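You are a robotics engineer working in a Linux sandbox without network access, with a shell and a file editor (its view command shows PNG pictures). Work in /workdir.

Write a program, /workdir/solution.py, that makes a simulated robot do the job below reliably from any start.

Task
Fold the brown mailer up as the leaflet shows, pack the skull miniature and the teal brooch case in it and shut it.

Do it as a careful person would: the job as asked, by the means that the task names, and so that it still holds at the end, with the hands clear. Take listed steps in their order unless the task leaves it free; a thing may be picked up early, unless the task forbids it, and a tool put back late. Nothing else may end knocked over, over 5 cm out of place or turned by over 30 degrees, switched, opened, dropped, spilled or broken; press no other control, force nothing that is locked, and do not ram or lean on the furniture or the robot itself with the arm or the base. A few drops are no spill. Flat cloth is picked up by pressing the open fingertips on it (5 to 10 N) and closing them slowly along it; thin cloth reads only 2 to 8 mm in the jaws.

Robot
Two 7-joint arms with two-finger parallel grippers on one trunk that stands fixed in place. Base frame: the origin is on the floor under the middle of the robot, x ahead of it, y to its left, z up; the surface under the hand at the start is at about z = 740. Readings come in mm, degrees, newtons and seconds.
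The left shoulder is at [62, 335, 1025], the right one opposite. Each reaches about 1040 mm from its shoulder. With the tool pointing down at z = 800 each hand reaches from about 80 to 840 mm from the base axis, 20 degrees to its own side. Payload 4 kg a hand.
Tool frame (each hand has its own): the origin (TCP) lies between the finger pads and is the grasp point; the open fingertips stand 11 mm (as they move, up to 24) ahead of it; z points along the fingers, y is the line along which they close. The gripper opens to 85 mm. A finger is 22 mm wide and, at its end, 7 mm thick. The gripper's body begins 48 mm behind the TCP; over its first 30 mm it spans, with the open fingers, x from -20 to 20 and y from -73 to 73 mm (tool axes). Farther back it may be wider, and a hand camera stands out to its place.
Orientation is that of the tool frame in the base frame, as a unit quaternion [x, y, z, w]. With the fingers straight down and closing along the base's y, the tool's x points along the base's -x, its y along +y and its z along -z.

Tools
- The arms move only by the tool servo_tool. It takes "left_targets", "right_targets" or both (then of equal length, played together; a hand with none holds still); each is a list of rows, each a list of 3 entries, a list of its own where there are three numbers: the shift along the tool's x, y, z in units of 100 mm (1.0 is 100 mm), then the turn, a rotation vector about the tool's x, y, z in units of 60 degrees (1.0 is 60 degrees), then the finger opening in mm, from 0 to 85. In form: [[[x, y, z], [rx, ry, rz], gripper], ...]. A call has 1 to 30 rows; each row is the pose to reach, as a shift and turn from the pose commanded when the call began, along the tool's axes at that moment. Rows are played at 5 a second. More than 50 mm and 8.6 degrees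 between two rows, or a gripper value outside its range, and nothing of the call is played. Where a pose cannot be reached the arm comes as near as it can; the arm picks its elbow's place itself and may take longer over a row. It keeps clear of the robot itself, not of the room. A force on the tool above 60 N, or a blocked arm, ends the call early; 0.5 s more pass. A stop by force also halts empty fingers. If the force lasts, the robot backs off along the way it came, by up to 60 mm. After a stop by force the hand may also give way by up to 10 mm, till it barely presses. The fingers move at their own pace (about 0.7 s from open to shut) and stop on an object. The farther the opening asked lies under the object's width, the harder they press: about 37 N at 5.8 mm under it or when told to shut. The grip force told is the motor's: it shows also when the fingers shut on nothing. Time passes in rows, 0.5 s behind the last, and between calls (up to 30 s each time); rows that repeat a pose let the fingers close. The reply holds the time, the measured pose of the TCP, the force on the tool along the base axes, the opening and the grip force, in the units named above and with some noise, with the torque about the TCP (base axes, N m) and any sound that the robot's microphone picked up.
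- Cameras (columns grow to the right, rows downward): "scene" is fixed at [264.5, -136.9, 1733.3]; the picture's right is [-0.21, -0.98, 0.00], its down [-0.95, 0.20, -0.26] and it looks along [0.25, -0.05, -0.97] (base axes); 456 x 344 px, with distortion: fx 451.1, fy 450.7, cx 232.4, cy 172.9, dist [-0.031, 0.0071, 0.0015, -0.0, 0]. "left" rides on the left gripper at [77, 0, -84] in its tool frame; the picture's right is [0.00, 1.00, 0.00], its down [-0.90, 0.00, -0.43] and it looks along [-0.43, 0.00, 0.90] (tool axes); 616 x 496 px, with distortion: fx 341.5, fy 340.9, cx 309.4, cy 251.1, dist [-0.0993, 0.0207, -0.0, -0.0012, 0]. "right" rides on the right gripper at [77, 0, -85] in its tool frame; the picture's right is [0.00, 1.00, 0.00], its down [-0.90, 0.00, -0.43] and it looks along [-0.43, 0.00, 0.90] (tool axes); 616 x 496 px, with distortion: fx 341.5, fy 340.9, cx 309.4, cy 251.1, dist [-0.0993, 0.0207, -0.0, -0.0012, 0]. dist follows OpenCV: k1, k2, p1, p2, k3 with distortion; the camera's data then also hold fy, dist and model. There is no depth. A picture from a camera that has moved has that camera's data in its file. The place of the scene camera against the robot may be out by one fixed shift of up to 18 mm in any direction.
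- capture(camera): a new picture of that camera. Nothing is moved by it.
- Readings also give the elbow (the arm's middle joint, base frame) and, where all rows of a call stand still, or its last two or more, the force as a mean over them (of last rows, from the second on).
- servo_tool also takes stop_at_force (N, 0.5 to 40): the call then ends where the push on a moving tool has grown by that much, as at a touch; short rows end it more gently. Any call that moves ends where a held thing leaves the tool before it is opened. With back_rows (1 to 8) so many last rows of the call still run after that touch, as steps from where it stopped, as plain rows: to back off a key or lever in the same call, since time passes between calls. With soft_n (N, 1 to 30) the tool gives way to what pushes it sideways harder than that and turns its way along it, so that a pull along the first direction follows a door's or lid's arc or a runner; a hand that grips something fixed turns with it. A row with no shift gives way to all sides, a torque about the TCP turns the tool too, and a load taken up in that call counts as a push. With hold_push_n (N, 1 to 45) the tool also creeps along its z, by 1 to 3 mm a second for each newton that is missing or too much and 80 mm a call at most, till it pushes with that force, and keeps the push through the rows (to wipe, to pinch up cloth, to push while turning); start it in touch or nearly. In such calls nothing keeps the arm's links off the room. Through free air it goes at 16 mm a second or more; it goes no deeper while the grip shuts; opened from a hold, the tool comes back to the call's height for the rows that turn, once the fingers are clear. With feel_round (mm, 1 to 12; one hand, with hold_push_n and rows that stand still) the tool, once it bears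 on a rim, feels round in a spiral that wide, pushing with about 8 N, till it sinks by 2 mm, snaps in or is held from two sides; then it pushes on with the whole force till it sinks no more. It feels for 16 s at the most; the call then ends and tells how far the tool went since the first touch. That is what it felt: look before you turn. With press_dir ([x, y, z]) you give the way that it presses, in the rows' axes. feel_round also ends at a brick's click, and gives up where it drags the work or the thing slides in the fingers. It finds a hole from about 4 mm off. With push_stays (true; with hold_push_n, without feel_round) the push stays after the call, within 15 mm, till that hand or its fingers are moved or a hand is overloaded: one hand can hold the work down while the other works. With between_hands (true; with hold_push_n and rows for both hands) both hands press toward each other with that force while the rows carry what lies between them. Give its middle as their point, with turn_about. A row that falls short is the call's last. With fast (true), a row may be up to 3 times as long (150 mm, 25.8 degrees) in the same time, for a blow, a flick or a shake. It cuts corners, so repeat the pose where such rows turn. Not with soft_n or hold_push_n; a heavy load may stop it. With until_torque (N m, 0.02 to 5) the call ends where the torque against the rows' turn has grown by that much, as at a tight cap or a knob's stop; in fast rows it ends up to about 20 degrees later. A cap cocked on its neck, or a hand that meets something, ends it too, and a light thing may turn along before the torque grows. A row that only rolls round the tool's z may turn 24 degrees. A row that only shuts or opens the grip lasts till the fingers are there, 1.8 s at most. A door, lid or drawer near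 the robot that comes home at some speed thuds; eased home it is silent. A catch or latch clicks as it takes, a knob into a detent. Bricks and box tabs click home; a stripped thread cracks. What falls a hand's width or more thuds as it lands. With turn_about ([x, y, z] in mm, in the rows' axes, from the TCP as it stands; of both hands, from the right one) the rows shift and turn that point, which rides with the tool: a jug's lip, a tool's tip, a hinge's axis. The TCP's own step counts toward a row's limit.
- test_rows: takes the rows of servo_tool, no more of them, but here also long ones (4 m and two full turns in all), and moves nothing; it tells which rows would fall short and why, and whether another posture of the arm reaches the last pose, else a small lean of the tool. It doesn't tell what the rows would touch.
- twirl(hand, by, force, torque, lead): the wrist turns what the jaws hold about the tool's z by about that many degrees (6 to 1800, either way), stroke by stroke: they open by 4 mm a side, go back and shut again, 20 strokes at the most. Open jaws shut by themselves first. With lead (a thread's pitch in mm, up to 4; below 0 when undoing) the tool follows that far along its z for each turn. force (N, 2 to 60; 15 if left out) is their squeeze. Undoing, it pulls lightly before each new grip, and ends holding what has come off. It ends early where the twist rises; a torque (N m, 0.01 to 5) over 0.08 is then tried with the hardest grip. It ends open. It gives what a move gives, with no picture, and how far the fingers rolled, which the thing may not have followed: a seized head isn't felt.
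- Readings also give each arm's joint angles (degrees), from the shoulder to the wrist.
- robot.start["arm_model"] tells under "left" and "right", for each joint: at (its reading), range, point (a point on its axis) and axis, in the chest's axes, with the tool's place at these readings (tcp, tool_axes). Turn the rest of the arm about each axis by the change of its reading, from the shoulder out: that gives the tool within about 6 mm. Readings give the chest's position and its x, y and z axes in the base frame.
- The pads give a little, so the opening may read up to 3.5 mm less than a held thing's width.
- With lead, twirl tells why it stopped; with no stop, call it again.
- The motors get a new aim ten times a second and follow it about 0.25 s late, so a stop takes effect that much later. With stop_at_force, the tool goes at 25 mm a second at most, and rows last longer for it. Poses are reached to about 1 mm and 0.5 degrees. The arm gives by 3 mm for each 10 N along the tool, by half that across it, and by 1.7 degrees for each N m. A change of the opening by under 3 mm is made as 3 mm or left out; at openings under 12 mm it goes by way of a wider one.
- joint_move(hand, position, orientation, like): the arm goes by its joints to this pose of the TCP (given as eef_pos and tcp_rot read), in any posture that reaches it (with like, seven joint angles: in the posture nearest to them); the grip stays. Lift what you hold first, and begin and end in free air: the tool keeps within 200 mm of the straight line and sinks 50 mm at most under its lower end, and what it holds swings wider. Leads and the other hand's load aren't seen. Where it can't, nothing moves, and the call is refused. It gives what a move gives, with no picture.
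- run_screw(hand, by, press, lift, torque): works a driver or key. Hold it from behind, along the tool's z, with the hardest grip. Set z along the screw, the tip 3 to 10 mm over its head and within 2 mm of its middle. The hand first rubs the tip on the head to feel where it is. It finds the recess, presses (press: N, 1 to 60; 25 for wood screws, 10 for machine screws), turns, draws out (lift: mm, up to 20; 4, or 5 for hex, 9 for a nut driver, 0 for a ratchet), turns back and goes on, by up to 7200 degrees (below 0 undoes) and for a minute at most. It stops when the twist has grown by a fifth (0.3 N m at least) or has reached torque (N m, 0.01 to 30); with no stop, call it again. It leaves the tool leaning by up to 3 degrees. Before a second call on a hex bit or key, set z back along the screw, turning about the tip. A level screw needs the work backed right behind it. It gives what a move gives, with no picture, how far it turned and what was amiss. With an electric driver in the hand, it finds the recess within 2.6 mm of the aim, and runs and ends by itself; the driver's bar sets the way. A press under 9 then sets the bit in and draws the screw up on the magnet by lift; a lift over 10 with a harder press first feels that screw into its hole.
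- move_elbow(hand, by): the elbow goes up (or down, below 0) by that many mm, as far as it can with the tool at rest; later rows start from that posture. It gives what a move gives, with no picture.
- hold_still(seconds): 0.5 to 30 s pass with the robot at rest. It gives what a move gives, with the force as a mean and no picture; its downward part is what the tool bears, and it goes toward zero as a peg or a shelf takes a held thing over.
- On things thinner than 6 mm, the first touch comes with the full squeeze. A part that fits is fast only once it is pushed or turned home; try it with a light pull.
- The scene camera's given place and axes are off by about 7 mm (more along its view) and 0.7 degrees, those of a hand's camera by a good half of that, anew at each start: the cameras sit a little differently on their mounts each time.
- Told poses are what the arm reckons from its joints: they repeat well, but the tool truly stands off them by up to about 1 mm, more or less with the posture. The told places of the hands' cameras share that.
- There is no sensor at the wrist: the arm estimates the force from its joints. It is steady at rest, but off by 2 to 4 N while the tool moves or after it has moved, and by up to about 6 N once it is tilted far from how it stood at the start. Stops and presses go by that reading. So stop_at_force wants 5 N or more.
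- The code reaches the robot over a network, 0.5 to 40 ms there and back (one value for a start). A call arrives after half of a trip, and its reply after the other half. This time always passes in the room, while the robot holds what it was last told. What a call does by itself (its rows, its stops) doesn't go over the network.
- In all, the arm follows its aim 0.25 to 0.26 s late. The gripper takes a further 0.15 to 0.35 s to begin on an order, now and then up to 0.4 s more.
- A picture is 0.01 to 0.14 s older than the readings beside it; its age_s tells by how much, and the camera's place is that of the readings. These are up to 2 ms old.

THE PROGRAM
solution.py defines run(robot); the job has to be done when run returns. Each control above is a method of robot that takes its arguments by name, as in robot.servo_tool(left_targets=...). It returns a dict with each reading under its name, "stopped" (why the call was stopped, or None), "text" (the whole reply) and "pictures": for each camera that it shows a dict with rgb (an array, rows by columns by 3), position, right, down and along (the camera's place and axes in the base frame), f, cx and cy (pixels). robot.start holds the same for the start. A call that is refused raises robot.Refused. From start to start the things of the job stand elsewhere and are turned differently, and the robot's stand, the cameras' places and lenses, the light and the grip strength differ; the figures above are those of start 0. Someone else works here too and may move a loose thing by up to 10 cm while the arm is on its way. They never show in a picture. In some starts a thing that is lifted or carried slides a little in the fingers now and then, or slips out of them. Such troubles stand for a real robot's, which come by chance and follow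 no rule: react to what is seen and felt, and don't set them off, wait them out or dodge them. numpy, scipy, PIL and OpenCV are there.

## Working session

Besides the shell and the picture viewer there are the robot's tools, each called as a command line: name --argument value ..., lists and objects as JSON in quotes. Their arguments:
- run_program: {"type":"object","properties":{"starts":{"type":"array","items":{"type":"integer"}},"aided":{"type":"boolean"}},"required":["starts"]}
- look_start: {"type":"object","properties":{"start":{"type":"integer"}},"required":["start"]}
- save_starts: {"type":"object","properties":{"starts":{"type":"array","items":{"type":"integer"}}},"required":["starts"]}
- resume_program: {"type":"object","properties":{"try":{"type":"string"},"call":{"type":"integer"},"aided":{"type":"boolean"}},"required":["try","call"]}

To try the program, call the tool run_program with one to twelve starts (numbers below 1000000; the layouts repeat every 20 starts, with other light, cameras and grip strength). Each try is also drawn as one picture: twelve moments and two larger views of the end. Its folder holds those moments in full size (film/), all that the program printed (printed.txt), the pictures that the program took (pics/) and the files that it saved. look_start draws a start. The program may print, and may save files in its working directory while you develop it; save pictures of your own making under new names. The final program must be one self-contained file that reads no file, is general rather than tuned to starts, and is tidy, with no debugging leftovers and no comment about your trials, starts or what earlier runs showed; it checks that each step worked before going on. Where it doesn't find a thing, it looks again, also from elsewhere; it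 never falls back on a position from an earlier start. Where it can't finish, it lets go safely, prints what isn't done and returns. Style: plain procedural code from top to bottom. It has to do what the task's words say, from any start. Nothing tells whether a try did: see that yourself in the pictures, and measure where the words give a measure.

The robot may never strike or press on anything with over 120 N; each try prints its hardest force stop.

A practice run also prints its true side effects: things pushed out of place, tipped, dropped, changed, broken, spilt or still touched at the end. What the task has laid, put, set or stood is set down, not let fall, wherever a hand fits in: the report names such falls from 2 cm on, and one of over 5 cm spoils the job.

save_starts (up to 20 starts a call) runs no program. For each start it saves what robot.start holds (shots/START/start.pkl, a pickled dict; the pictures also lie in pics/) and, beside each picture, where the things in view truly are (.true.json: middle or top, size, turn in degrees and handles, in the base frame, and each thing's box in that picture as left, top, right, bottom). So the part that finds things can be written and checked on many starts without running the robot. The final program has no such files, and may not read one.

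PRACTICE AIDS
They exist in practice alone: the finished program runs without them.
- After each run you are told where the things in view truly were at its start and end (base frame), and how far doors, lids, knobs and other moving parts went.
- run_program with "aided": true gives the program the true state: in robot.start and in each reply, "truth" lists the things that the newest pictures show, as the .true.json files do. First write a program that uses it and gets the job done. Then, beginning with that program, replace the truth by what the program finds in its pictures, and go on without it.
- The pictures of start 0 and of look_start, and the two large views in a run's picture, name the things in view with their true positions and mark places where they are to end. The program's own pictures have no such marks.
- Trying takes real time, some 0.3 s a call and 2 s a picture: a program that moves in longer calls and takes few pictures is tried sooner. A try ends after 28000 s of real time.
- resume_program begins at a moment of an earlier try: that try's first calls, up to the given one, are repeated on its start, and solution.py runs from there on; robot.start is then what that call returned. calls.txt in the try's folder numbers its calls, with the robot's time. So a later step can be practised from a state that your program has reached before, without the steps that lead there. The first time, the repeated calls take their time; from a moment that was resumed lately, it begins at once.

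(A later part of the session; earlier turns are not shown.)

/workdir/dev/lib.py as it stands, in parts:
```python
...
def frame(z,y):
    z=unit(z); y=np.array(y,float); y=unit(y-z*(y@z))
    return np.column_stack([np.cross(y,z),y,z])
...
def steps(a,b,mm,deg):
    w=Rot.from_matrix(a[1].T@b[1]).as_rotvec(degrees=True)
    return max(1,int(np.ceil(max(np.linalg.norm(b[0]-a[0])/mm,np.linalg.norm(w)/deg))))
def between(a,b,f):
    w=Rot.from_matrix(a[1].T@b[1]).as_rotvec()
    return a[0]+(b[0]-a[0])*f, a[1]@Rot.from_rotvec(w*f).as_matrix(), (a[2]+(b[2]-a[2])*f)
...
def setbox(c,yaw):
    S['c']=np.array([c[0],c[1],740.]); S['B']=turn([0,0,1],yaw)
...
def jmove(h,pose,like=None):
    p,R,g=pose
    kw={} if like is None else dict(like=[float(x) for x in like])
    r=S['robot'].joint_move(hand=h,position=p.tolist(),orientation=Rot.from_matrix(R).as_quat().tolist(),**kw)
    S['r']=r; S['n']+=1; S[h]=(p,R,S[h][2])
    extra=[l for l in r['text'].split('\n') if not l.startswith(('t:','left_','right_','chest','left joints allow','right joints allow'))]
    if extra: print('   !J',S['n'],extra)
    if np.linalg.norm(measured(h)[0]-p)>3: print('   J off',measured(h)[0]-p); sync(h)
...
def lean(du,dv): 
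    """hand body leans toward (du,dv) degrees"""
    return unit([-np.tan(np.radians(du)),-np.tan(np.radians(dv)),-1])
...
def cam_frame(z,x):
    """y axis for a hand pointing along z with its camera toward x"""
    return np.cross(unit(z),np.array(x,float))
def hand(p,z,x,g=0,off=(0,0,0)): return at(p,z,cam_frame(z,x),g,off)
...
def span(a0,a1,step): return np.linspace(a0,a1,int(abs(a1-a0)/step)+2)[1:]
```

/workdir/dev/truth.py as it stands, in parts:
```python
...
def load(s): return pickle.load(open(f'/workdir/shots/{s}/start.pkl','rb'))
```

```bash
cd /workdir; cat > dev/kin.py <<'E'
import numpy as np
from scipy.spatial.transform import Rotation as Rot
def rodrigues(a,t):
    K=np.array([[0,-a[2],a[1]],[a[2],0,-a[0]],[-a[1],a[0],0]])
    return np.eye(3)+np.sin(t)*K+(1-np.cos(t))*K@K
def fk(m,q):
    R=np.eye(3); t=np.array([0,0,1024.8]); ax=np.empty((7,3)); pt=np.empty((7,3))
    for i in range(7):
        a=m['axis'][i]; p=m['point'][i]; ax[i]=R@a; pt[i]=R@p+t
        R=R@rodrigues(a,np.radians(q[i]-m['at'][i])); t=pt[i]-R@p
    return R@m['tcp']+t,R@m['tool_axes'].T,ax,pt
def ik(m,pose,q,j3=None,n=25):
    q=np.array(q,float)
    for it in range(n):
        p,R,ax,pt=fk(m,q); D=pose[1]@R.T
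        e=np.r_[(pose[0]-p)/300,Rot.from_matrix(D).as_rotvec()]
        J=np.vstack([np.cross(ax,p-pt).T/300,ax.T])
        if j3 is not None: J=np.vstack([J,np.eye(7)[2]]); e=np.r_[e,np.radians(j3-q[2])]
        if e@e<1e-5: return q,pt
        dq=np.degrees(J.T@np.linalg.solve(J@J.T+1e-3*np.eye(len(J)),e))
        q+=dq*min(1,25/np.abs(dq).max())
    return None,None
def prep(m): 
    m={k:np.array(v,float) for k,v in m.items() if k in('axis','point','at','range','tcp','tool_axes')}
    m['axis']/=np.linalg.norm(m['axis'],axis=1)[:,None]
    return m
def follow(m,q,path):
    out=[]
    for pose in path:
        q,pt=ik(m,pose,q)
        if q is None: return None
        out.append((q,pt))
    return out
def score(m,tr,side):
    Q=np.array([t[0] for t in tr]); E=np.array([t[1][3] for t in tr])
    mar=np.minimum(Q-m['range'][:,0],m['range'][:,1]-Q).min(0)
    room=min(mar.min(),25)
    return room-0.1*max(0,1150-E[:,2].min())-0.3*max(0,(side*E[:,1]).max()-(400 if side<0 else 520))-0.05*np.abs(Q[:,2]).max(),mar,E
def choose(m,path,side):
    res=[]
    for j3 in(-40,-20,0,20,40):
        for j5,j6 in((0,60),(90,60),(-90,60),(0,-60)):
            q,pt=ik(m,path[0],[20,45,j3,85,j5,j6,0],j3,60)
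            if q is None or q[1]<0: continue
            q=(q+180)%360-180
            if any(np.abs(q-r[1]).max()<3 for r in res): continue
            tr=follow(m,q,path)
            if tr: res.append((score(m,tr,side)[0],q,tr))
    return sorted(res,key=lambda r:-r[0])
E
cat >> dev/lib.py <<'E'
import kin
def dense(path,mm=40,deg=12):
    out=[path[0]]
    for b in path[1:]:
        a=out[-1]; n=steps(a,b,mm,deg); out+=[between(a,b,(k+1)/n) for k in range(n)]
    return out
def thin(path,mm=40,deg=12):
    out=[path[0]]
    for b in dense(path,mm/2,deg/2):
        if steps(out[-1],b,mm/2,deg/2)>1: out.append(b)
    return out
def arm(h):
    import pickle
    return kin.prep(pickle.load(open('/workdir/shots/0/start.pkl','rb'))['arm_model'][h])
def report(h,path,n=2):
    m=arm(h); side=1 if h=='left' else -1
    res=kin.choose(m,thin(path),side)
    for sc,q,tr in res[:n]:
        _,mar,E=kin.score(m,tr,side); print(f'  {h} {sc:.0f} q0',q.round(0),'q1',tr[-1][0].round(0),'mar',mar.min().round(0),'j',mar.argmin()+1,'elbow y',E[:,1].min().round(),E[:,1].max().round(),'z',E[:,2].min().round())
    if not res: print('  none')
    return res
def enter(h,path):
    res=report(h,path,1); jmove(h,path[0],res[0][1])
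I=np.interp; Z=(0,0,-1)
def side_path(s,x,fwd=0):
    """s=-1 left, +1 right"""
    def P(u,w,ln,g,face):
        z=lean(s*ln,-fwd*I(ln,[10,40],[1,0])); R=frame(z,cam_frame(z,x)); k=np.sign(R[:,1]@(-s*U))
        return hand((s*u,0,w),z,x,g,(0,k*(g/2+face),0))
    A=[]
    for a in span(0,88,5):
        t=np.radians(a); A.append(P(83.2+103*np.cos(t)+1.4*np.sin(t),1.4+103*np.sin(t)-1.4*np.cos(t)+I(a,[0,20],[10,0]),I(a,[30,88],[48,25]),0,7))
    B=[]
    for a in span(0,90,7):
        t=np.radians(90+a); B.append(P(83.2+45*np.cos(t)+1.4*np.sin(t),59.5+45*np.sin(t)-1.4*np.cos(t),I(a,[0,80],[25,3]),I(a,[0,80],[0,62]),7))
    C=[]
    for a in span(0,90,7):
        t=np.radians(a); u=76.3-38*np.cos(t)-1.4*np.sin(t); g=max(84.6+I(a,[0,45,75],[16,6,0])-u,0)
        C.append(P(u,59.5-38*np.sin(t)+1.4*np.cos(t),I(a,[0,45],[3,0]),g,0))
    return A,B,C
E
cat > dev/t2.py <<'E'
from lib import *
import time
for yc in(-25,50,125):
    setbox([510,yc],-90); print(yc)
    for h,s in(('left',-1),('right',1)):
        for x,f in((-V,0),(-V,15),(V,28)):
            t=time.time(); A,B,C=side_path(s,x,f); print(x[1],f,end=''); report(h,A+B+C,1)
print(time.time()-t)
E
cd dev; python3 t2.py
```

```text
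-25
-1.0 0  left 23 q0 [  3.  56.  20. 104. 106. -69.  70.] q1 [ 55.  51.  40.  88. 142. -55.  -2.] mar 33.0 j 5 elbow y 63.0 320.0 z 1258.0
-1.0 15  left 23 q0 [  3.  56.  20. 104. 106. -69.  70.] q1 [ 65.  47.  43. 105. 134. -31.   3.] mar 37.0 j 4 elbow y 51.0 320.0 z 1258.0
1.0 28  left 23 q0 [-24.  57. -20. 103. -48.  43.  53.] q1 [ 66.  44.  33. 116. -38.   5.  -8.] mar 25.0 j 4 elbow y 63.0 478.0 z 1254.0
-1.0 0  right 23 q0 [ -4.  57.  20. 102. 111. -71.  71.] q1 [ 51.  49.  39.  94. 142. -51.   4.] mar 33.0 j 5 elbow y -358.0 -87.0 z 1254.0
-1.0 15  right 23 q0 [ -4.  57.  20. 102. 111. -71.  71.] q1 [ 58.  44.  40. 111. 133. -26.  11.] mar 32.0 j 4 elbow y -358.0 -82.0 z 1254.0
1.0 28  right 18 q0 [  -4.   57.   20.  102.  111.  -71. -109.] q1 [  65.   45.   40.  122.   75.  -10. -117.] mar 20.0 j 4 elbow y -358.0 -62.0 z 1254.0
50
-1.0 0  left 23 q0 [ -7.  57.  20. 100. 114. -72.  71.] q1 [ 48.  48.  39.  96. 143. -50.   7.] mar 32.0 j 5 elbow y 100.0 377.0 z 1251.0
-1.0 15  left 23 q0 [ -7.  57.  20. 100. 114. -72.  71.] q1 [ 55.  43.  38. 113. 132. -24.  16.] mar 30.0 j 4 elbow y 99.0 377.0 z 1251.0
1.0 28  left 18 q0 [ -20.   56.    0.  100.  126.  -59. -117.] q1 [  37.   38.    4.  124.  114.   14. -146.] mar 19.0 j 4 elbow y 168.0 451.0 z 1261.0
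-1.0 0  right 23 q0 [  6.  56.  20. 105. 104. -68.  70.] q1 [ 57.  53.  41.  85. 141. -57.  -5.] mar 34.0 j 5 elbow y -301.0 -51.0 z 1259.0
-1.0 15  right 23 q0 [  6.  56.  20. 105. 104. -68.  70.] q1 [ 67.  49.  44. 102. 135. -33.  -1.] mar 38.0 j 4 elbow y -301.0 -37.0 z 1259.0
1.0 28  right 23 q0 [ -8.  55.  -0. 105. -66.  54.  64.] q1 [ 72.  47.  40. 113. -48.  10.  -1.] mar 28.0 j 4 elbow y -381.0 -35.0 z 1269.0
125
-1.0 0  left 23 q0 [-15.  59.  20.  94. 121. -76.  71.] q1 [ 40.  45.  37. 102. 144. -46.  16.] mar 31.0 j 5 elbow y 142.0 431.0 z 1240.0
-1.0 15  left 24 q0 [-28.  58.  -0.  93. 133. -65.  62.] q1 [ 33.  37.  20. 119. 150. -14.  10.] mar 25.0 j 5 elbow y 197.0 499.0 z 1250.0
1.0 28  left 13 q0 [ -28.   58.   -0.   93.  133.  -65. -118.] q1 [   3.   40.  -27.  130.  119.   30. -136.] mar 15.0 j 4 elbow y 316.0 499.0 z 1250.0
-1.0 0  right 23 q0 [ 15.  56.  20. 106.  96. -65.  67.] q1 [ 61.  58.  42.  74. 140. -63. -14.] mar 35.0 j 5 elbow y -243.0 -21.0 z 1246.0
-1.0 15  right 23 q0 [  2.  54.  -0. 105. 106. -50.  63.] q1 [ 67.  51.  37.  91. 150. -37. -22.] mar 25.0 j 5 elbow y -324.0 -29.0 z 1270.0
1.0 28  right 23 q0 [  2.  54.   0. 106. -75.  50.  64.] q1 [ 80.  54.  46. 102. -39.  21. -19.] mar 38.0 j 4 elbow y -324.0 5.0 z 1270.0
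0.09506511688232422
```

```bash
cd /workdir; ls; ls runs | tail -30; cat dev/lib.py; cat solution.py
```

```text
dev
pics
runs
shots
solution.py
start0
view
002_start0
003_start2
004_start2
005_start2
006_start2
007_start2
008_start2
009_start2
010_start2
011_start2
012_start2
013_start18
014_start18
015_start18
016_start18
017_start18
018_start18
019_start18
020_start18
021_start18
import numpy as np, cv2, pickle, os, sys
from scipy.spatial.transform import Rotation as Rot
np.set_printoptions(precision=1,suppress=True,linewidth=200)
S={}
HANDS=('left','right')
def unit(v):
    v=np.array(v,float); return v/np.linalg.norm(v)
def frame(z,y):
    z=unit(z); y=np.array(y,float); y=unit(y-z*(y@z))
    return np.column_stack([np.cross(y,z),y,z])
def turn(axis,deg): return Rot.from_rotvec(unit(axis)*deg,degrees=True).as_matrix()
def tip(g):
    return np.sqrt(57.5**2-(37-(85.4-g)/2)**2)-33
def measured(h):
    r=S['r']; return np.array(r[h+'_eef_pos'],float), Rot.from_quat(r[h+'_tcp_rot']).as_matrix()
def begin(robot):
    S['robot']=robot; S['r']=robot.start; S['n']=0
    for h in HANDS:
        o=S['r'][h+'_opening']
        S[h]=(*measured(h),0. if o<4 else min(85.,o))
def sync(h): S[h]=(*measured(h),S[h][2])
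def play(paths,**kw):
    args={}
    for h,ps in paths.items():
        p0,R0,_=S[h]
        args[h+'_targets']=[[(R0.T@(p-p0)/100).tolist(),(Rot.from_matrix(R0.T@R).as_rotvec(degrees=True)/60).tolist(),float(g)] for p,R,g in ps]
    r=S['robot'].servo_tool(**args,**kw); S['r']=r; S['n']+=1
    extra=[l for l in r['text'].split('\n') if not l.startswith(('t:','left_','right_','chest','left joints allow','right joints allow'))]
    extra=[l for l in extra if 'changed by as much' not in l]
    if extra: print('   !',S['n'],[l[:230] for l in extra])
    for h,ps in paths.items():
        S[h]=ps[-1]
        if r['stopped'] or 'hold_push_n' in kw or 'soft_n' in kw or any('out of reach' in l for l in extra): sync(h)
    return r
def steps(a,b,mm,deg):
    w=Rot.from_matrix(a[1].T@b[1]).as_rotvec(degrees=True)
    return max(1,int(np.ceil(max(np.linalg.norm(b[0]-a[0])/mm,np.linalg.norm(w)/deg))))
def between(a,b,f):
    w=Rot.from_matrix(a[1].T@b[1]).as_rotvec()
    return a[0]+(b[0]-a[0])*f, a[1]@Rot.from_rotvec(w*f).as_matrix(), (a[2]+(b[2]-a[2])*f)
def move(mm=35,deg=8,opts={},**ways):
    last={h:S[h] for h in ways}; rows={h:[] for h in ways}
    for i in range(max(len(w) for w in ways.values())):
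        nxt={h:w[min(i,len(w)-1)] for h,w in ways.items()}
        n=max(steps(last[h],nxt[h],mm,deg) for h in ways)
        for h in ways: rows[h]+=[between(last[h],nxt[h],(k+1)/n) for k in range(n)]
        last=nxt
    N=len(next(iter(rows.values()))); i=0
    while i<N:
        j=min(N,i+30)
        for h in ways:
            for k in range(i,j):
                if Rot.from_matrix(S[h][1].T@rows[h][k][1]).magnitude()>2.8: j=k; break
        r=play({h:rows[h][i:j] for h in ways},**opts)
        if r['stopped'] and 'held thing' in str(r['stopped']): return move(mm,deg,opts,**ways)
        i=j
        if r['stopped']: break
    return r
def setbox(c,yaw):
    S['c']=np.array([c[0],c[1],740.]); S['B']=turn([0,0,1],yaw)
def W(p): return S['c']+S['B']@np.array(p,float)
def at(p,z=(0,0,-1),y=(-1,0,0),g=0,off=(0,0,0)):
    """tool pose that puts the finger tip middle (plus off, tool axes) at p in box frame"""
    R=S['B']@frame(z,y)
    return W(p)-R@(np.array(off,float)+[0,0,tip(g)]),R,g
def where(h):
    p,R=measured(h); return S['B'].T@(p+R[:,2]*tip(min(85,S['r'][h+'_opening']))-S['c'])
def force(h): return S['B'].T@np.array(S['r'][h+'_contact_force'])
def shifted(h,d,g=None): return S[h][0]+S['B']@np.array(d,float),S[h][1],S[h][2] if g is None else g
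def rep(tag=''):
    print(S['n'],tag,'t',S['r']['t'],*[f"| {h[0]} {where(h)} F{force(h)} g{S['r'][h+'_opening']}" for h in HANDS])
def things(r):
    t=r['truth']; t=t['things'] if isinstance(t,dict) else t
    return {x['name'].replace('brown mailer ',''):x for x in t}
SH=lambda n:''.join(w[0] for w in n.split()).upper()
def snap(tag='',cams=('scene',),box=False):
    T={}
    for c in cams:
        r=S['robot'].capture(camera=c); S['n']+=1
        cv2.imwrite(f"s{S['n']:03d}_{c}.png",r['pictures'][c]['rgb'][:,:,::-1])
        if 'truth' in r: T.update(things(r))
    m=T.get('brown mailer')
    print(S['n'],'SNAP',tag,(m['centre'],m['yaw'],m['tilt']) if m else '',' '.join(f"{SH(n)}={x['now']:.0f}" for n,x in sorted(T.items()) if 'now' in x and abs(x['now'])>0.5))
    if box and m: setbox(m['centre'],m['yaw'])
    return T
def jmove(h,pose,like=None):
    p,R,g=pose
    kw={} if like is None else dict(like=[float(x) for x in like])
    r=S['robot'].joint_move(hand=h,position=p.tolist(),orientation=Rot.from_matrix(R).as_quat().tolist(),**kw)
    S['r']=r; S['n']+=1; S[h]=(p,R,S[h][2])
    extra=[l for l in r['text'].split('\n') if not l.startswith(('t:','left_','right_','chest','left joints allow','right joints allow'))]
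    if extra: print('   !J',S['n'],extra)
    if np.linalg.norm(measured(h)[0]-p)>3: print('   J off',measured(h)[0]-p); sync(h)
def jq(h): print('    ',h,np.array(S['r'][h+'_joint angles']).round(0),S['r'][h+'_elbow'])
def hold(h,p,z,y,g,n=15):
    move(**{h:[at(np.array(p)+[0,0,35],z,y,g),at(np.array(p)+[0,0,9],z,y,g)]})
    move(mm=2,**{h:[at(np.array(p)+[0,0,-5],z,y,g)]},opts=dict(stop_at_force=6))
    move(**{h:[S[h]]*6},opts=dict(hold_push_n=n,push_stays=True,press_dir=(S[h][1].T@[0,0,-1.]).tolist()))
def wpose(p,R,g): return W(p),S['B']@R,g
def hold(h,p,z,y,g,deep=5):
    move(**{h:[at(np.array(p)+[0,0,35],z,y,g),at(np.array(p)+[0,0,9],z,y,g)]})
    move(mm=2,**{h:[at(np.array(p)+[0,0,-5],z,y,g)]},opts=dict(stop_at_force=6))
    move(mm=2,**{h:[shifted(h,(0,0,-deep))]})
def edge_lift(h,hinge,out,length,y,half,top=58,lean=3,pen=5):
    """hinge: point on the crease (box frame), out: outward direction, half: tip half thickness"""
    hinge=np.array([*hinge,0.]); out=np.array([*out,0.]); up=np.array([0,0,1.])
    z=out*np.sin(np.radians(lean))-up*np.cos(np.radians(lean))
    P=lambda r,w:at(hinge+out*(r+half)+up*w,z,y,0)
    move(**{h:[P(length+6,40),P(length+6,8)]})
    move(mm=2,**{h:[P(length+6,-6)]},opts=dict(stop_at_force=6)); w0=where(h)[2]
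    move(mm=1.5,**{h:[P(length+6,w0-1.2),P(length-pen,w0-1.2)]}); rep('in')
    r=length-pen
    move(mm=2.5,**{h:[P(r*np.cos(a)+0,w0+(r+2)*np.sin(a)) for a in np.radians(np.arange(3,top+1,3))]}); rep('lift')
    return P
def press(h,p,z=(0,0,-1),y=(-1,0,0),g=50,n=15):
    move(**{h:[at(np.array(p)+[0,0,40],z,y,g),at(np.array(p)+[0,0,9],z,y,g)]})
    move(mm=2,**{h:[at(np.array(p)+[0,0,-5],z,y,g)]},opts=dict(stop_at_force=6))
    move(**{h:[S[h]]*5},opts=dict(hold_push_n=n,push_stays=True,press_dir=(S[h][1].T@[0,0,-1.]).tolist()))
def lean(du,dv): 
    """hand body leans toward (du,dv) degrees"""
    return unit([-np.tan(np.radians(du)),-np.tan(np.radians(dv)),-1])
UP=np.array([0,0,1.])
def sweep(h,hinge,out,length,y,half,top=174,pen=5,r2=42,marks=()):
    hinge=np.array([*hinge,0.]); out=np.array([*out,0.])
    z=out*np.sin(np.radians(2))-UP
    P=lambda r,w:at(hinge+out*(r+half)+UP*w,z,y,0)
    move(**{h:[P(length+7,40),P(length+7,8)]})
    move(mm=2,**{h:[P(length+7,-6)]},opts=dict(stop_at_force=6)); w0=where(h)[2]
    move(mm=1.5,**{h:[P(length+7,w0-1.0),P(length-pen,w0-1.0)]}); rep('in')
    def arc(a):
        r=np.interp(a,[0,40,90],[length-pen,length-pen,r2]); a=np.radians(a)
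        return P(r*np.cos(a)+1.4*np.sin(a),w0+1.4+r*np.sin(a)-1.4*np.cos(a))
    a0=0
    for a1 in (*marks,top):
        move(mm=8,**{h:[arc(a) for a in np.linspace(a0,a1,int((a1-a0)/(3 if a0<40 else 8))+2)[1:]]}); rep(f'arc {a1}'); a0=a1
        if marks: snap()
    return P
def corner(p,z,y,g,cx,cy):
    """pose that puts the finger tip's corner (cx,cy in tool axes, signs) at p"""
    return at(p,z,y,g,off=(11*cx,(g/2+7)*cy,0))
def still(h,tag=''):
    r=S['robot'].hold_still(seconds=0.6); S['r']=r; S['n']+=1; rep(tag)
U=np.array([1.,0,0]); V=np.array([0,1.,0])
def cam_frame(z,x):
    """y axis for a hand pointing along z with its camera toward x"""
    return np.cross(unit(z),np.array(x,float))
def hand(p,z,x,g=0,off=(0,0,0)): return at(p,z,cam_frame(z,x),g,off)
def best_like(h,pose):
    import model
    c=model.postures(h,pose[0],pose[1],n=12); rg=np.array(model.AM[h]['range'])
    c.sort(key=lambda t:-np.min(np.minimum(t[0]-rg[:,0],rg[:,1]-t[0]))+abs(t[0][2]))
    return c[0][0]
def goto(h,pose):
    jmove(h,pose,best_like(h,pose)); jq(h)
def turned(pose,point,axis,deg):
    """pose turned about an axis (box frame)"""
    T=turn(S['B']@np.array(axis,float),deg); c=W(point)
    return c+T@(pose[0]-c),T@pose[1],pose[2]

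def lead(p,z,x,toward,g=0):
    """pose that puts the middle of the tip edge that faces `toward` at p"""
    R=frame(z,cam_frame(z,x)); t=R.T@np.array(toward,float)
    off=(11*np.sign(t[0]),0,0) if abs(t[0])>abs(t[1]) else (0,(g/2+7)*np.sign(t[1]),0)
    return hand(p,z,x,g,off)
def pin(h,p,z,x,g=0,n=14): press(h,p,z,cam_frame(z,x),g,n)
def on_wall(side,a,u,r):
    """point on the outer face of the front (-1) or back (+1) wall"""
    a=np.radians(a)
    return np.array([u,side*(51.5+r*np.cos(a)+1.4*np.sin(a)),1.4+r*np.sin(a)-1.4*np.cos(a)])
def span(a0,a1,step): return np.linspace(a0,a1,int(abs(a1-a0)/step)+2)[1:]
import kin
def dense(path,mm=40,deg=12):
    out=[path[0]]
    for b in path[1:]:
        a=out[-1]; n=steps(a,b,mm,deg); out+=[between(a,b,(k+1)/n) for k in range(n)]
    return out
def thin(path,mm=40,deg=12):
    out=[path[0]]
    for b in dense(path,mm/2,deg/2):
        if steps(out[-1],b,mm/2,deg/2)>1: out.append(b)
    return out
def arm(h):
    import pickle
    return kin.prep(pickle.load(open('/workdir/shots/0/start.pkl','rb'))['arm_model'][h])
def report(h,path,n=2):
    m=arm(h); side=1 if h=='left' else -1
    res=kin.choose(m,thin(path),side)
    for sc,q,tr in res[:n]:
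        _,mar,E=kin.score(m,tr,side); print(f'  {h} {sc:.0f} q0',q.round(0),'q1',tr[-1][0].round(0),'mar',mar.min().round(0),'j',mar.argmin()+1,'elbow y',E[:,1].min().round(),E[:,1].max().round(),'z',E[:,2].min().round())
    if not res: print('  none')
    return res
def enter(h,path):
    res=report(h,path,1); jmove(h,path[0],res[0][1])
I=np.interp; Z=(0,0,-1)
def side_path(s,x,fwd=0):
    """s=-1 left, +1 right"""
    def P(u,w,ln,g,face):
        z=lean(s*ln,-fwd*I(ln,[10,40],[1,0])); R=frame(z,cam_frame(z,x)); k=np.sign(R[:,1]@(-s*U))
        return hand((s*u,0,w),z,x,g,(0,k*(g/2+face),0))
    A=[]
    for a in span(0,88,5):
        t=np.radians(a); A.append(P(83.2+103*np.cos(t)+1.4*np.sin(t),1.4+103*np.sin(t)-1.4*np.cos(t)+I(a,[0,20],[10,0]),I(a,[30,88],[48,25]),0,7))
    B=[]
    for a in span(0,90,7):
        t=np.radians(90+a); B.append(P(83.2+45*np.cos(t)+1.4*np.sin(t),59.5+45*np.sin(t)-1.4*np.cos(t),I(a,[0,80],[25,3]),I(a,[0,80],[0,62]),7))
    C=[]
    for a in span(0,90,7):
        t=np.radians(a); u=76.3-38*np.cos(t)-1.4*np.sin(t); g=max(84.6+I(a,[0,45,75],[16,6,0])-u,0)
        C.append(P(u,59.5-38*np.sin(t)+1.4*np.cos(t),I(a,[0,45],[3,0]),g,0))
    return A,B,C
import sys; sys.path.insert(0,'/workdir/dev')
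from lib import *
def run(robot):
    begin(robot); setbox([474,38],-87); I=np.interp; Z=(0,0,-1)
    goto('right',hand((175,0,100),Z,U,60))
    pin('right',(175,0,0),Z,U,60,16); rep('held')
    move(left=[shifted('left',(0,-10,60),0),hand((-120,30,130),lean(-20,0),V),hand((-190,160,70),lean(-48,0),V)]); jq('left'); snap(box=True)
    def arc(a):
        return lead(on_wall(1,a,I(a,[105,130],[-95,-10]),I(a,[105,130],[113,47])),lean(I(a,[95,130],[-48,-8]),0),V,-V)
    move(left=[arc(20)]); rep('under'); snap()
    a0=20
    for a1 in (70,105,130,150,163):
        move(mm=14,left=[arc(a) for a in span(a0,a1,5)]); rep(f'arc {a1}'); a0=a1; snap(cams=('scene','right'))
    jq('left')
    move(mm=20,left=[arc(a) for a in span(163,70,8)]+[hand((-190,130,130),lean(-48,0),V)]); rep('back'); snap(cams=('scene','right'))
    move(left=[hand((-190,0,130),lean(-15,0),-U),hand((-50,22,100),lean(-15,-3),-U)]); jq('left')
    pin('left',(-50,22,0),lean(-15,-3),-U,0,16); rep('held'); 
    move(right=[shifted('right',(0,0,100),0)]); snap(cams=('scene','right'),box=True)
    def arc(a,r): return lead(on_wall(-1,a,45,r),lean(I(a,[0,70],[10,15]),I(a,[20,80],[-48,-5])),-V,V)
    goto('right',arc(35,130))
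    move(right=[arc(-15,80),arc(-22,48)]); a0=-22
    for a1 in (90,150,163):
        move(mm=10,right=[arc(a,I(a,[0,80],[48,45])) for a in span(a0,a1,7)]); rep(f'arc {a1}'); a0=a1; snap(cams=('scene','right'))
    move(right=[arc(a,48) for a in (150,120,90,70)]+[arc(70,110),at((150,-100,150),g=0)]); snap(cams=('scene','right'))
    move(left=[shifted('left',(0,-5,60)),shifted('left',(-100,-40,160))]); snap(cams=('scene','right','left'))
```

```bash
cd /workdir; cat dev/model.py; cat dev/kin.py; cat dev/cam.py; cat dev/sheet.py; cat dev/truth.py
```

```text
import numpy as np, cv2, pickle
from scipy.spatial.transform import Rotation as Rot
from lib import turn, frame, tip, unit
TH=2.8
def mir(p): return [(-u,v) for u,v in p][::-1]
def sym(p): return p+mir(p)
EAR=[(80,54),(123,54),(125.5,57),(125.5,90),(102,106),(80,106)]
WING=[(71.5,111),(80,112.5),(90,117.5),(100,125.5),(110,138),(120,154),(120,185),(71.5,201.5)]
PAN={'floor':(None,None,None,sym([(83.2,-51.5),(83.2,51.5)])),
 'FW':('floor',(0,-51.5),(-1,0),sym([(80,-108.7),(80,-51.5)])),
 'BW':('floor',(0,51.5),(1,0),sym([(80,51.5),(80,109.5)])),
 'L':('BW',(0,109.5),(1,0),sym([(71.5,109.5),(71.5,208.9)])),
 'TF':('L',(0,208.9),(1,0),sym([(67,208.9),(67,240),(61,254),(47,260)]))}
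for s,n in((1,'R'),(-1,'L')):
    f=(lambda p:p) if s>0 else mir
    PAN[n+'FE']=('FW',(80*s,0),(0,-s),f([(u,-v) for u,v in EAR][::-1]))
    PAN[n+'BE']=('BW',(80*s,0),(0,-s),f(EAR))
    PAN[n+'LW']=('L',(71.5*s,0),(0,-s),f(WING))
    PAN[n+'OW']=('floor',(83.2*s,0),(0,-s),f([(83.2,-52.5),(141.3,-52.5),(141.3,52.5),(83.2,52.5)]))
    PAN[n+'WT']=(n+'OW',(141.3*s,0),(0,-s),f([(141.3,-48.5),(148.2,-48.5),(148.2,48.5),(141.3,48.5)]))
    PAN[n+'IW']=(n+'WT',(148.2*s,0),(0,-s),f([(148.2,-48),(202.2,-45),(202.2,45),(148.2,48)]))
def panel_poses(ang):
    T={}
    for n,(par,piv,ax,poly) in PAN.items():
        if par is None: T[n]=(np.eye(3),np.array([0,0,TH/2])); continue
        R0,t0=T[par]; R=turn([ax[0],ax[1],0],ang.get(n,0)+1e-9); p=np.array([*piv,0.])
        T[n]=(R0@R,t0+R0@(p-R@p))
    return T
def hull_pts(poly,hx,d=3):
    poly=np.array(poly,float); o=[]
    for a,b in zip(poly,np.roll(poly,-1,0)):
        for f in np.linspace(0,1,max(2,int(np.linalg.norm(b-a)/d)+1)):
            for x in np.linspace(-hx,hx,max(2,int(2*hx/d/1.3)+1)): o.append([x,*(a+(b-a)*f)])
    return np.array(o)
def bar(a,b,r):
    a=np.array(a,float);b=np.array(b,float);t=unit(b-a)*r;n=np.array([t[1],-t[0]])
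    return [a-t,a+n,b+n,b+t,b-n,a-n]
def cyl(r,z0,z1,d=8):
    return np.array([[r*np.cos(t),r*np.sin(t),z] for t in np.linspace(0,6.283,int(6.283*r/d)) for z in np.linspace(z0,z1,int(abs(z1-z0)/d)+2)])
_G={}
def gripper(g):
    g=round(g)
    if g in _G: return _G[g]
    t=tip(g); y=g/2; P={}
    th=(85-g)/85*0.8; dr=np.array([30.6+31.5*np.cos(th)+3.76*np.sin(th),-83.5+31.5*np.sin(th)-3.76*np.cos(th)])
    one={'pad':hull_pts([(y,t),(y+7.5,t),(y+7.5,t-37.5),(y,t-37.5)],11,2),
     'fol':hull_pts([(y+7.5,t-6),(y+13,t-22),(y+20,t-38),(y+32,t-48),(y+32,t-56),(y+2,t-50),(y+2,t-37)],12),
     'link':np.vstack([hull_pts(bar((y+25.5,t-51),dr,7),11,4),hull_pts(bar((13.2,-77.5),(y+7.5,t-44.5),6),19.5,4),hull_pts(bar((30.6,-83.5),dr,7),11,4)])}
    for k,v in one.items(): P[k+'+']=v; P[k+'-']=v*[1,-1,1]
    P['palm']=hull_pts([(-15,-48),(15,-48),(38,-78),(-38,-78)],20,4)
    P['base']=cyl(38,-78,-150,5)
    c=hull_pts([(-14,0),(14,0),(14,-28),(-14,-28)],14,5)@turn([0,1,0],-25.5).T+[77,0,-84]
    P['cam']=np.vstack([c,hull_pts([(-8,-105),(8,-105),(8,-112),(-8,-112)],20,5)+[55,0,0]])
    P['wrist']=np.vstack([cyl(46,-150,-350),hull_pts([(-48,-150),(48,-150),(48,-190),(-48,-190)],22,8)+[58,0,0]])
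    _G[g]=P; return P
def sdf2(poly,q):
    poly=np.array(poly,float); d=np.full(len(q),1e9); ins=np.ones(len(q),bool)
    for a,b in zip(poly,np.roll(poly,-1,0)):
        e=b-a; w=q-a; t=np.clip(w@e/(e@e),0,1); d=np.minimum(d,np.linalg.norm(w-t[:,None]*e,axis=1)); ins&=(e[0]*w[:,1]-e[1]*w[:,0])>=-1e-6
    return np.where(ins,-d,d)
def clearance(pose,ang,lim=6,other=None):
    """pose in box frame -> list of (dist, gripper part, panel)"""
    p,R,g=pose; T=panel_poses(ang); out=[]
    for k,pts in gripper(g).items():
        X=pts@R.T+p
        if X[:,2].min()<lim: out.append((round(X[:,2].min(),1),k,'table'))
        for n,(Rp,tp) in T.items():
            q=(X-tp)@Rp; m=np.abs(q[:,2])<lim+TH
            if not m.any(): continue
            q=q[m]; d2=sdf2(PAN[n][3],q[:,:2]); dz=np.abs(q[:,2])-TH/2
            d=np.hypot(np.maximum(d2,0),np.maximum(dz,0))+np.minimum(np.maximum(d2,dz),0)
            if d.min()<lim: out.append((round(d.min(),1),k,n))
    if other is not None:
        from scipy.spatial import cKDTree
        A=np.vstack(list(gripper(g).values()))@R.T+p; B=np.vstack(list(gripper(other[2]).values()))@other[1].T+other[0]
        d=cKDTree(A).query(B)[0].min()
        if d<40: out.append((round(d,1),'hand','hand'))
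    return sorted(out)
def show(cl):
    best={}
    for d,k,n in cl: best.setdefault((k[:-1] if k[-1] in'+-' and k[:3]!='pad' else k,n),d)
    return ' '.join(f'{k}/{n}:{d:g}' for (k,n),d in best.items())
def draw(poses,ang,views=((20,30),(90,10),(0,89)),sc=1.1,size=(420,380),ctr=(0,0,70)):
    T=panel_poses(ang); ims=[]
    for az,el in views:
        V=turn([1,0,0],el-90)@turn([0,0,1],-az); im=np.full((size[1],size[0],3),255,np.uint8); items=[]
        pr=lambda X:((X-ctr)@V.T)
        px=lambda Y:np.c_[size[0]/2+Y[:,0]*sc,size[1]/2-Y[:,1]*sc].astype(np.int32)
        for n,(Rp,tp) in T.items():
            Y=pr(np.c_[np.array(PAN[n][3]),np.zeros(len(PAN[n][3]))]@Rp.T+tp); cv2.polylines(im,[px(Y)],True,(30,90,160),1,cv2.LINE_AA)
        for (p,R,g),col in zip(poses,((0,130,0),(160,0,0))):
            for k,pts in gripper(g).items():
                cv2.polylines(im,[cv2.convexHull(px(pr(pts@R.T+p)))],True,(0,0,255) if k[:3]=='pad' else col,1,cv2.LINE_AA)
        ims.append(im)
    return np.hstack(ims)
# ---- arm
AM=pickle.load(open('/workdir/shots/0/start.pkl','rb'))['arm_model']
def fk(h,q):
    m=AM[h]; R=np.eye(3); t=np.zeros(3); ax=[];pt=[]
    for i in range(7):
        a=np.array(m['axis'][i]);p=np.array(m['point'][i]); ax.append(R@a); pt.append(R@p+t)
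        Ri=Rot.from_rotvec(unit(a)*np.radians(q[i]-m['at'][i])).as_matrix(); t=t+R@(p-Ri@p); R=R@Ri
    o=np.array([0,0,1024.8])
    return R@m['tcp']+t+o, R@np.array(m['tool_axes']).T, np.array(ax), np.array(pt)+o
def ik(h,p,R,q,n=30,pull=None):
    q=np.array(q,float); rg=np.array(AM[h]['range'])
    for it in range(n):
        p0,R0,ax,pt=fk(h,q); e=np.r_[(p-p0)/300,Rot.from_matrix(R@R0.T).as_rotvec()]
        if np.linalg.norm(e)<1e-3 and pull is None: break
        J=np.vstack([np.cross(ax,p0-pt).T/300,ax.T]); w=np.ones(7)
        for _ in range(3):
            Jw=J*w; Ji=Jw.T@np.linalg.inv(Jw@Jw.T+1e-3*np.eye(6)); dq=np.degrees(Ji@e)
            if pull is not None and it<n-5: dq=dq+(np.eye(7)-Ji@Jw)@(w*pull(q))
            dq*=min(1,15/max(1e-9,np.abs(dq).max())); bad=((q+dq<rg[:,0])|(q+dq>rg[:,1]))&(w>0)
            if not bad.any(): break
            w[bad]=0
        q=np.clip(q+dq,rg[:,0],rg[:,1])
    p0,R0,ax,pt=fk(h,q)
    return q,np.linalg.norm(p-p0)+np.degrees(Rot.from_matrix(R@R0.T).magnitude()),pt[3]
def postures(h,p,R,n=40,seed=0):
    """IK solutions near joint3=0 for both wrist flips"""
    rs=np.random.RandomState(seed); out={}
    pull=lambda q:np.array([0,0,-0.3*q[2],0,0,0,0])
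    for i in range(n):
        q=np.array([rs.uniform(-30,40),45,0,80,rs.uniform(-170,170),rs.uniform(-100,100),rs.uniform(-170,170)])
        q,e,el=ik(h,p,R,q,50,pull)
        if e<1 and q[1]>0:
            k=(q[5]>0,q[4]>0 and abs(q[4])>120,q[6]>0 and abs(q[6])>120)
            if k not in out or abs(q[2])<abs(out[k][0][2]): out[k]=(q,el)
    return list(out.values())
import numpy as np
from scipy.spatial.transform import Rotation as Rot
def rodrigues(a,t):
    K=np.array([[0,-a[2],a[1]],[a[2],0,-a[0]],[-a[1],a[0],0]])
    return np.eye(3)+np.sin(t)*K+(1-np.cos(t))*K@K
def fk(m,q):
    R=np.eye(3); t=np.array([0,0,1024.8]); ax=np.empty((7,3)); pt=np.empty((7,3))
    for i in range(7):
        a=m['axis'][i]; p=m['point'][i]; ax[i]=R@a; pt[i]=R@p+t
        R=R@rodrigues(a,np.radians(q[i]-m['at'][i])); t=pt[i]-R@p
    return R@m['tcp']+t,R@m['tool_axes'].T,ax,pt
def ik(m,pose,q,j3=None,n=25):
    q=np.array(q,float)
    for it in range(n):
        p,R,ax,pt=fk(m,q); D=pose[1]@R.T
        e=np.r_[(pose[0]-p)/300,Rot.from_matrix(D).as_rotvec()]
        J=np.vstack([np.cross(ax,p-pt).T/300,ax.T])
        if j3 is not None: J=np.vstack([J,np.eye(7)[2]]); e=np.r_[e,np.radians(j3-q[2])]
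        if e@e<1e-5: return q,pt
        dq=np.degrees(J.T@np.linalg.solve(J@J.T+1e-3*np.eye(len(J)),e))
        q+=dq*min(1,25/np.abs(dq).max())
    return None,None
def prep(m): 
    m={k:np.array(v,float) for k,v in m.items() if k in('axis','point','at','range','tcp','tool_axes')}
    m['axis']/=np.linalg.norm(m['axis'],axis=1)[:,None]
    return m
def follow(m,q,path):
    out=[]
    for pose in path:
        q,pt=ik(m,pose,q)
        if q is None: return None
        out.append((q,pt))
    return out
def score(m,tr,side):
    Q=np.array([t[0] for t in tr]); E=np.array([t[1][3] for t in tr])
    mar=np.minimum(Q-m['range'][:,0],m['range'][:,1]-Q).min(0)
    room=min(mar.min(),25)
    return room-0.1*max(0,1150-E[:,2].min())-0.3*max(0,(side*E[:,1]).max()-(400 if side<0 else 520))-0.05*np.abs(Q[:,2]).max(),mar,E
def choose(m,path,side):
    res=[]
    for j3 in(-40,-20,0,20,40):
        for j5,j6 in((0,60),(90,60),(-90,60),(0,-60)):
            q,pt=ik(m,path[0],[20,45,j3,85,j5,j6,0],j3,60)
            if q is None or q[1]<0: continue
            q=(q+180)%360-180
            if any(np.abs(q-r[1]).max()<3 for r in res): continue
            tr=follow(m,q,path)
            if tr: res.append((score(m,tr,side)[0],q,tr))
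    return sorted(res,key=lambda r:-r[0])
import numpy as np, cv2
def project(pic,P):
    d=np.asarray(P,float)-pic['position']
    z=d@pic['along']; z=np.where(z>1,z,np.nan)
    x=d@pic['right']/z; y=d@pic['down']/z
    k1,k2,p1,p2,k3=pic['dist']; r2=x*x+y*y; r2=np.where(r2<2.2,r2,np.nan)
    f=1+k1*r2+k2*r2*r2+k3*r2**3
    u=pic['f']*(x*f+2*p1*x*y+p2*(r2+2*x*x))+pic['cx']; v=pic['fy']*(y*f+p1*(r2+2*y*y)+2*p2*x*y)+pic['cy']
    return np.stack([u,v],-1)
def ortho(pic,c,yaw,ur,vr,res,z=742.):
    a=np.radians(yaw); U=np.array([np.cos(a),np.sin(a),0]); V=np.array([-np.sin(a),np.cos(a),0])
    u,v=np.meshgrid(np.arange(ur[0],ur[1],res),np.arange(vr[1],vr[0],-res))
    P=np.array([c[0],c[1],z])+u[...,None]*U+v[...,None]*V
    m=np.nan_to_num(project(pic,P),nan=-9).astype(np.float32)
    return cv2.remap(pic['rgb'],m[...,0],m[...,1],cv2.INTER_CUBIC)
import sys,glob,cv2,numpy as np,os
# usage: sheet.py [run] [pattern] [cols] [scale] [crop x0,y0,x1,y1] [slice a:b:c]
a=sys.argv[1:]+['']*6
run=sorted(glob.glob('/workdir/runs/*'),key=lambda p:int(os.path.basename(p).split('_')[0]))[-1] if a[0] in('','-') else glob.glob('/workdir/runs/'+a[0]+'*')[0]
fs=sorted(glob.glob(run+'/'+(a[1] or 's*.png'))); cols=int(a[2] or 4); sc=float(a[3] or 1)
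if a[5]: fs=fs[slice(*[int(x) if x else None for x in a[5].split(':')])]
ims=[]
for f in fs:
    im=cv2.imread(f)
    if a[4] and a[4]!='-': x0,y0,x1,y1=map(int,a[4].split(',')); im=im[y0:y1,x0:x1]
    im=cv2.resize(im,None,fx=sc,fy=sc,interpolation=cv2.INTER_CUBIC if sc>1 else cv2.INTER_AREA)
    if ims: im=cv2.resize(im,ims[0].shape[1::-1])
    cv2.putText(im,os.path.basename(f)[:-4],(3,14),0,0.5,(0,255,255),1); ims.append(im)
while len(ims)%cols: ims.append(ims[0]*0)
cv2.imwrite('/workdir/view/s.png',np.vstack([np.hstack(ims[i:i+cols]) for i in range(0,len(ims),cols)])); print(run,len(fs))
import json,glob,pickle,numpy as np
def true(s):
    T={}
    for f in glob.glob(f'/workdir/shots/{s}/pics/*.true.json'):
        for t in json.load(open(f))['things']: T[t['name']]=t
    return T
def load(s): return pickle.load(open(f'/workdir/shots/{s}/start.pkl','rb'))
```

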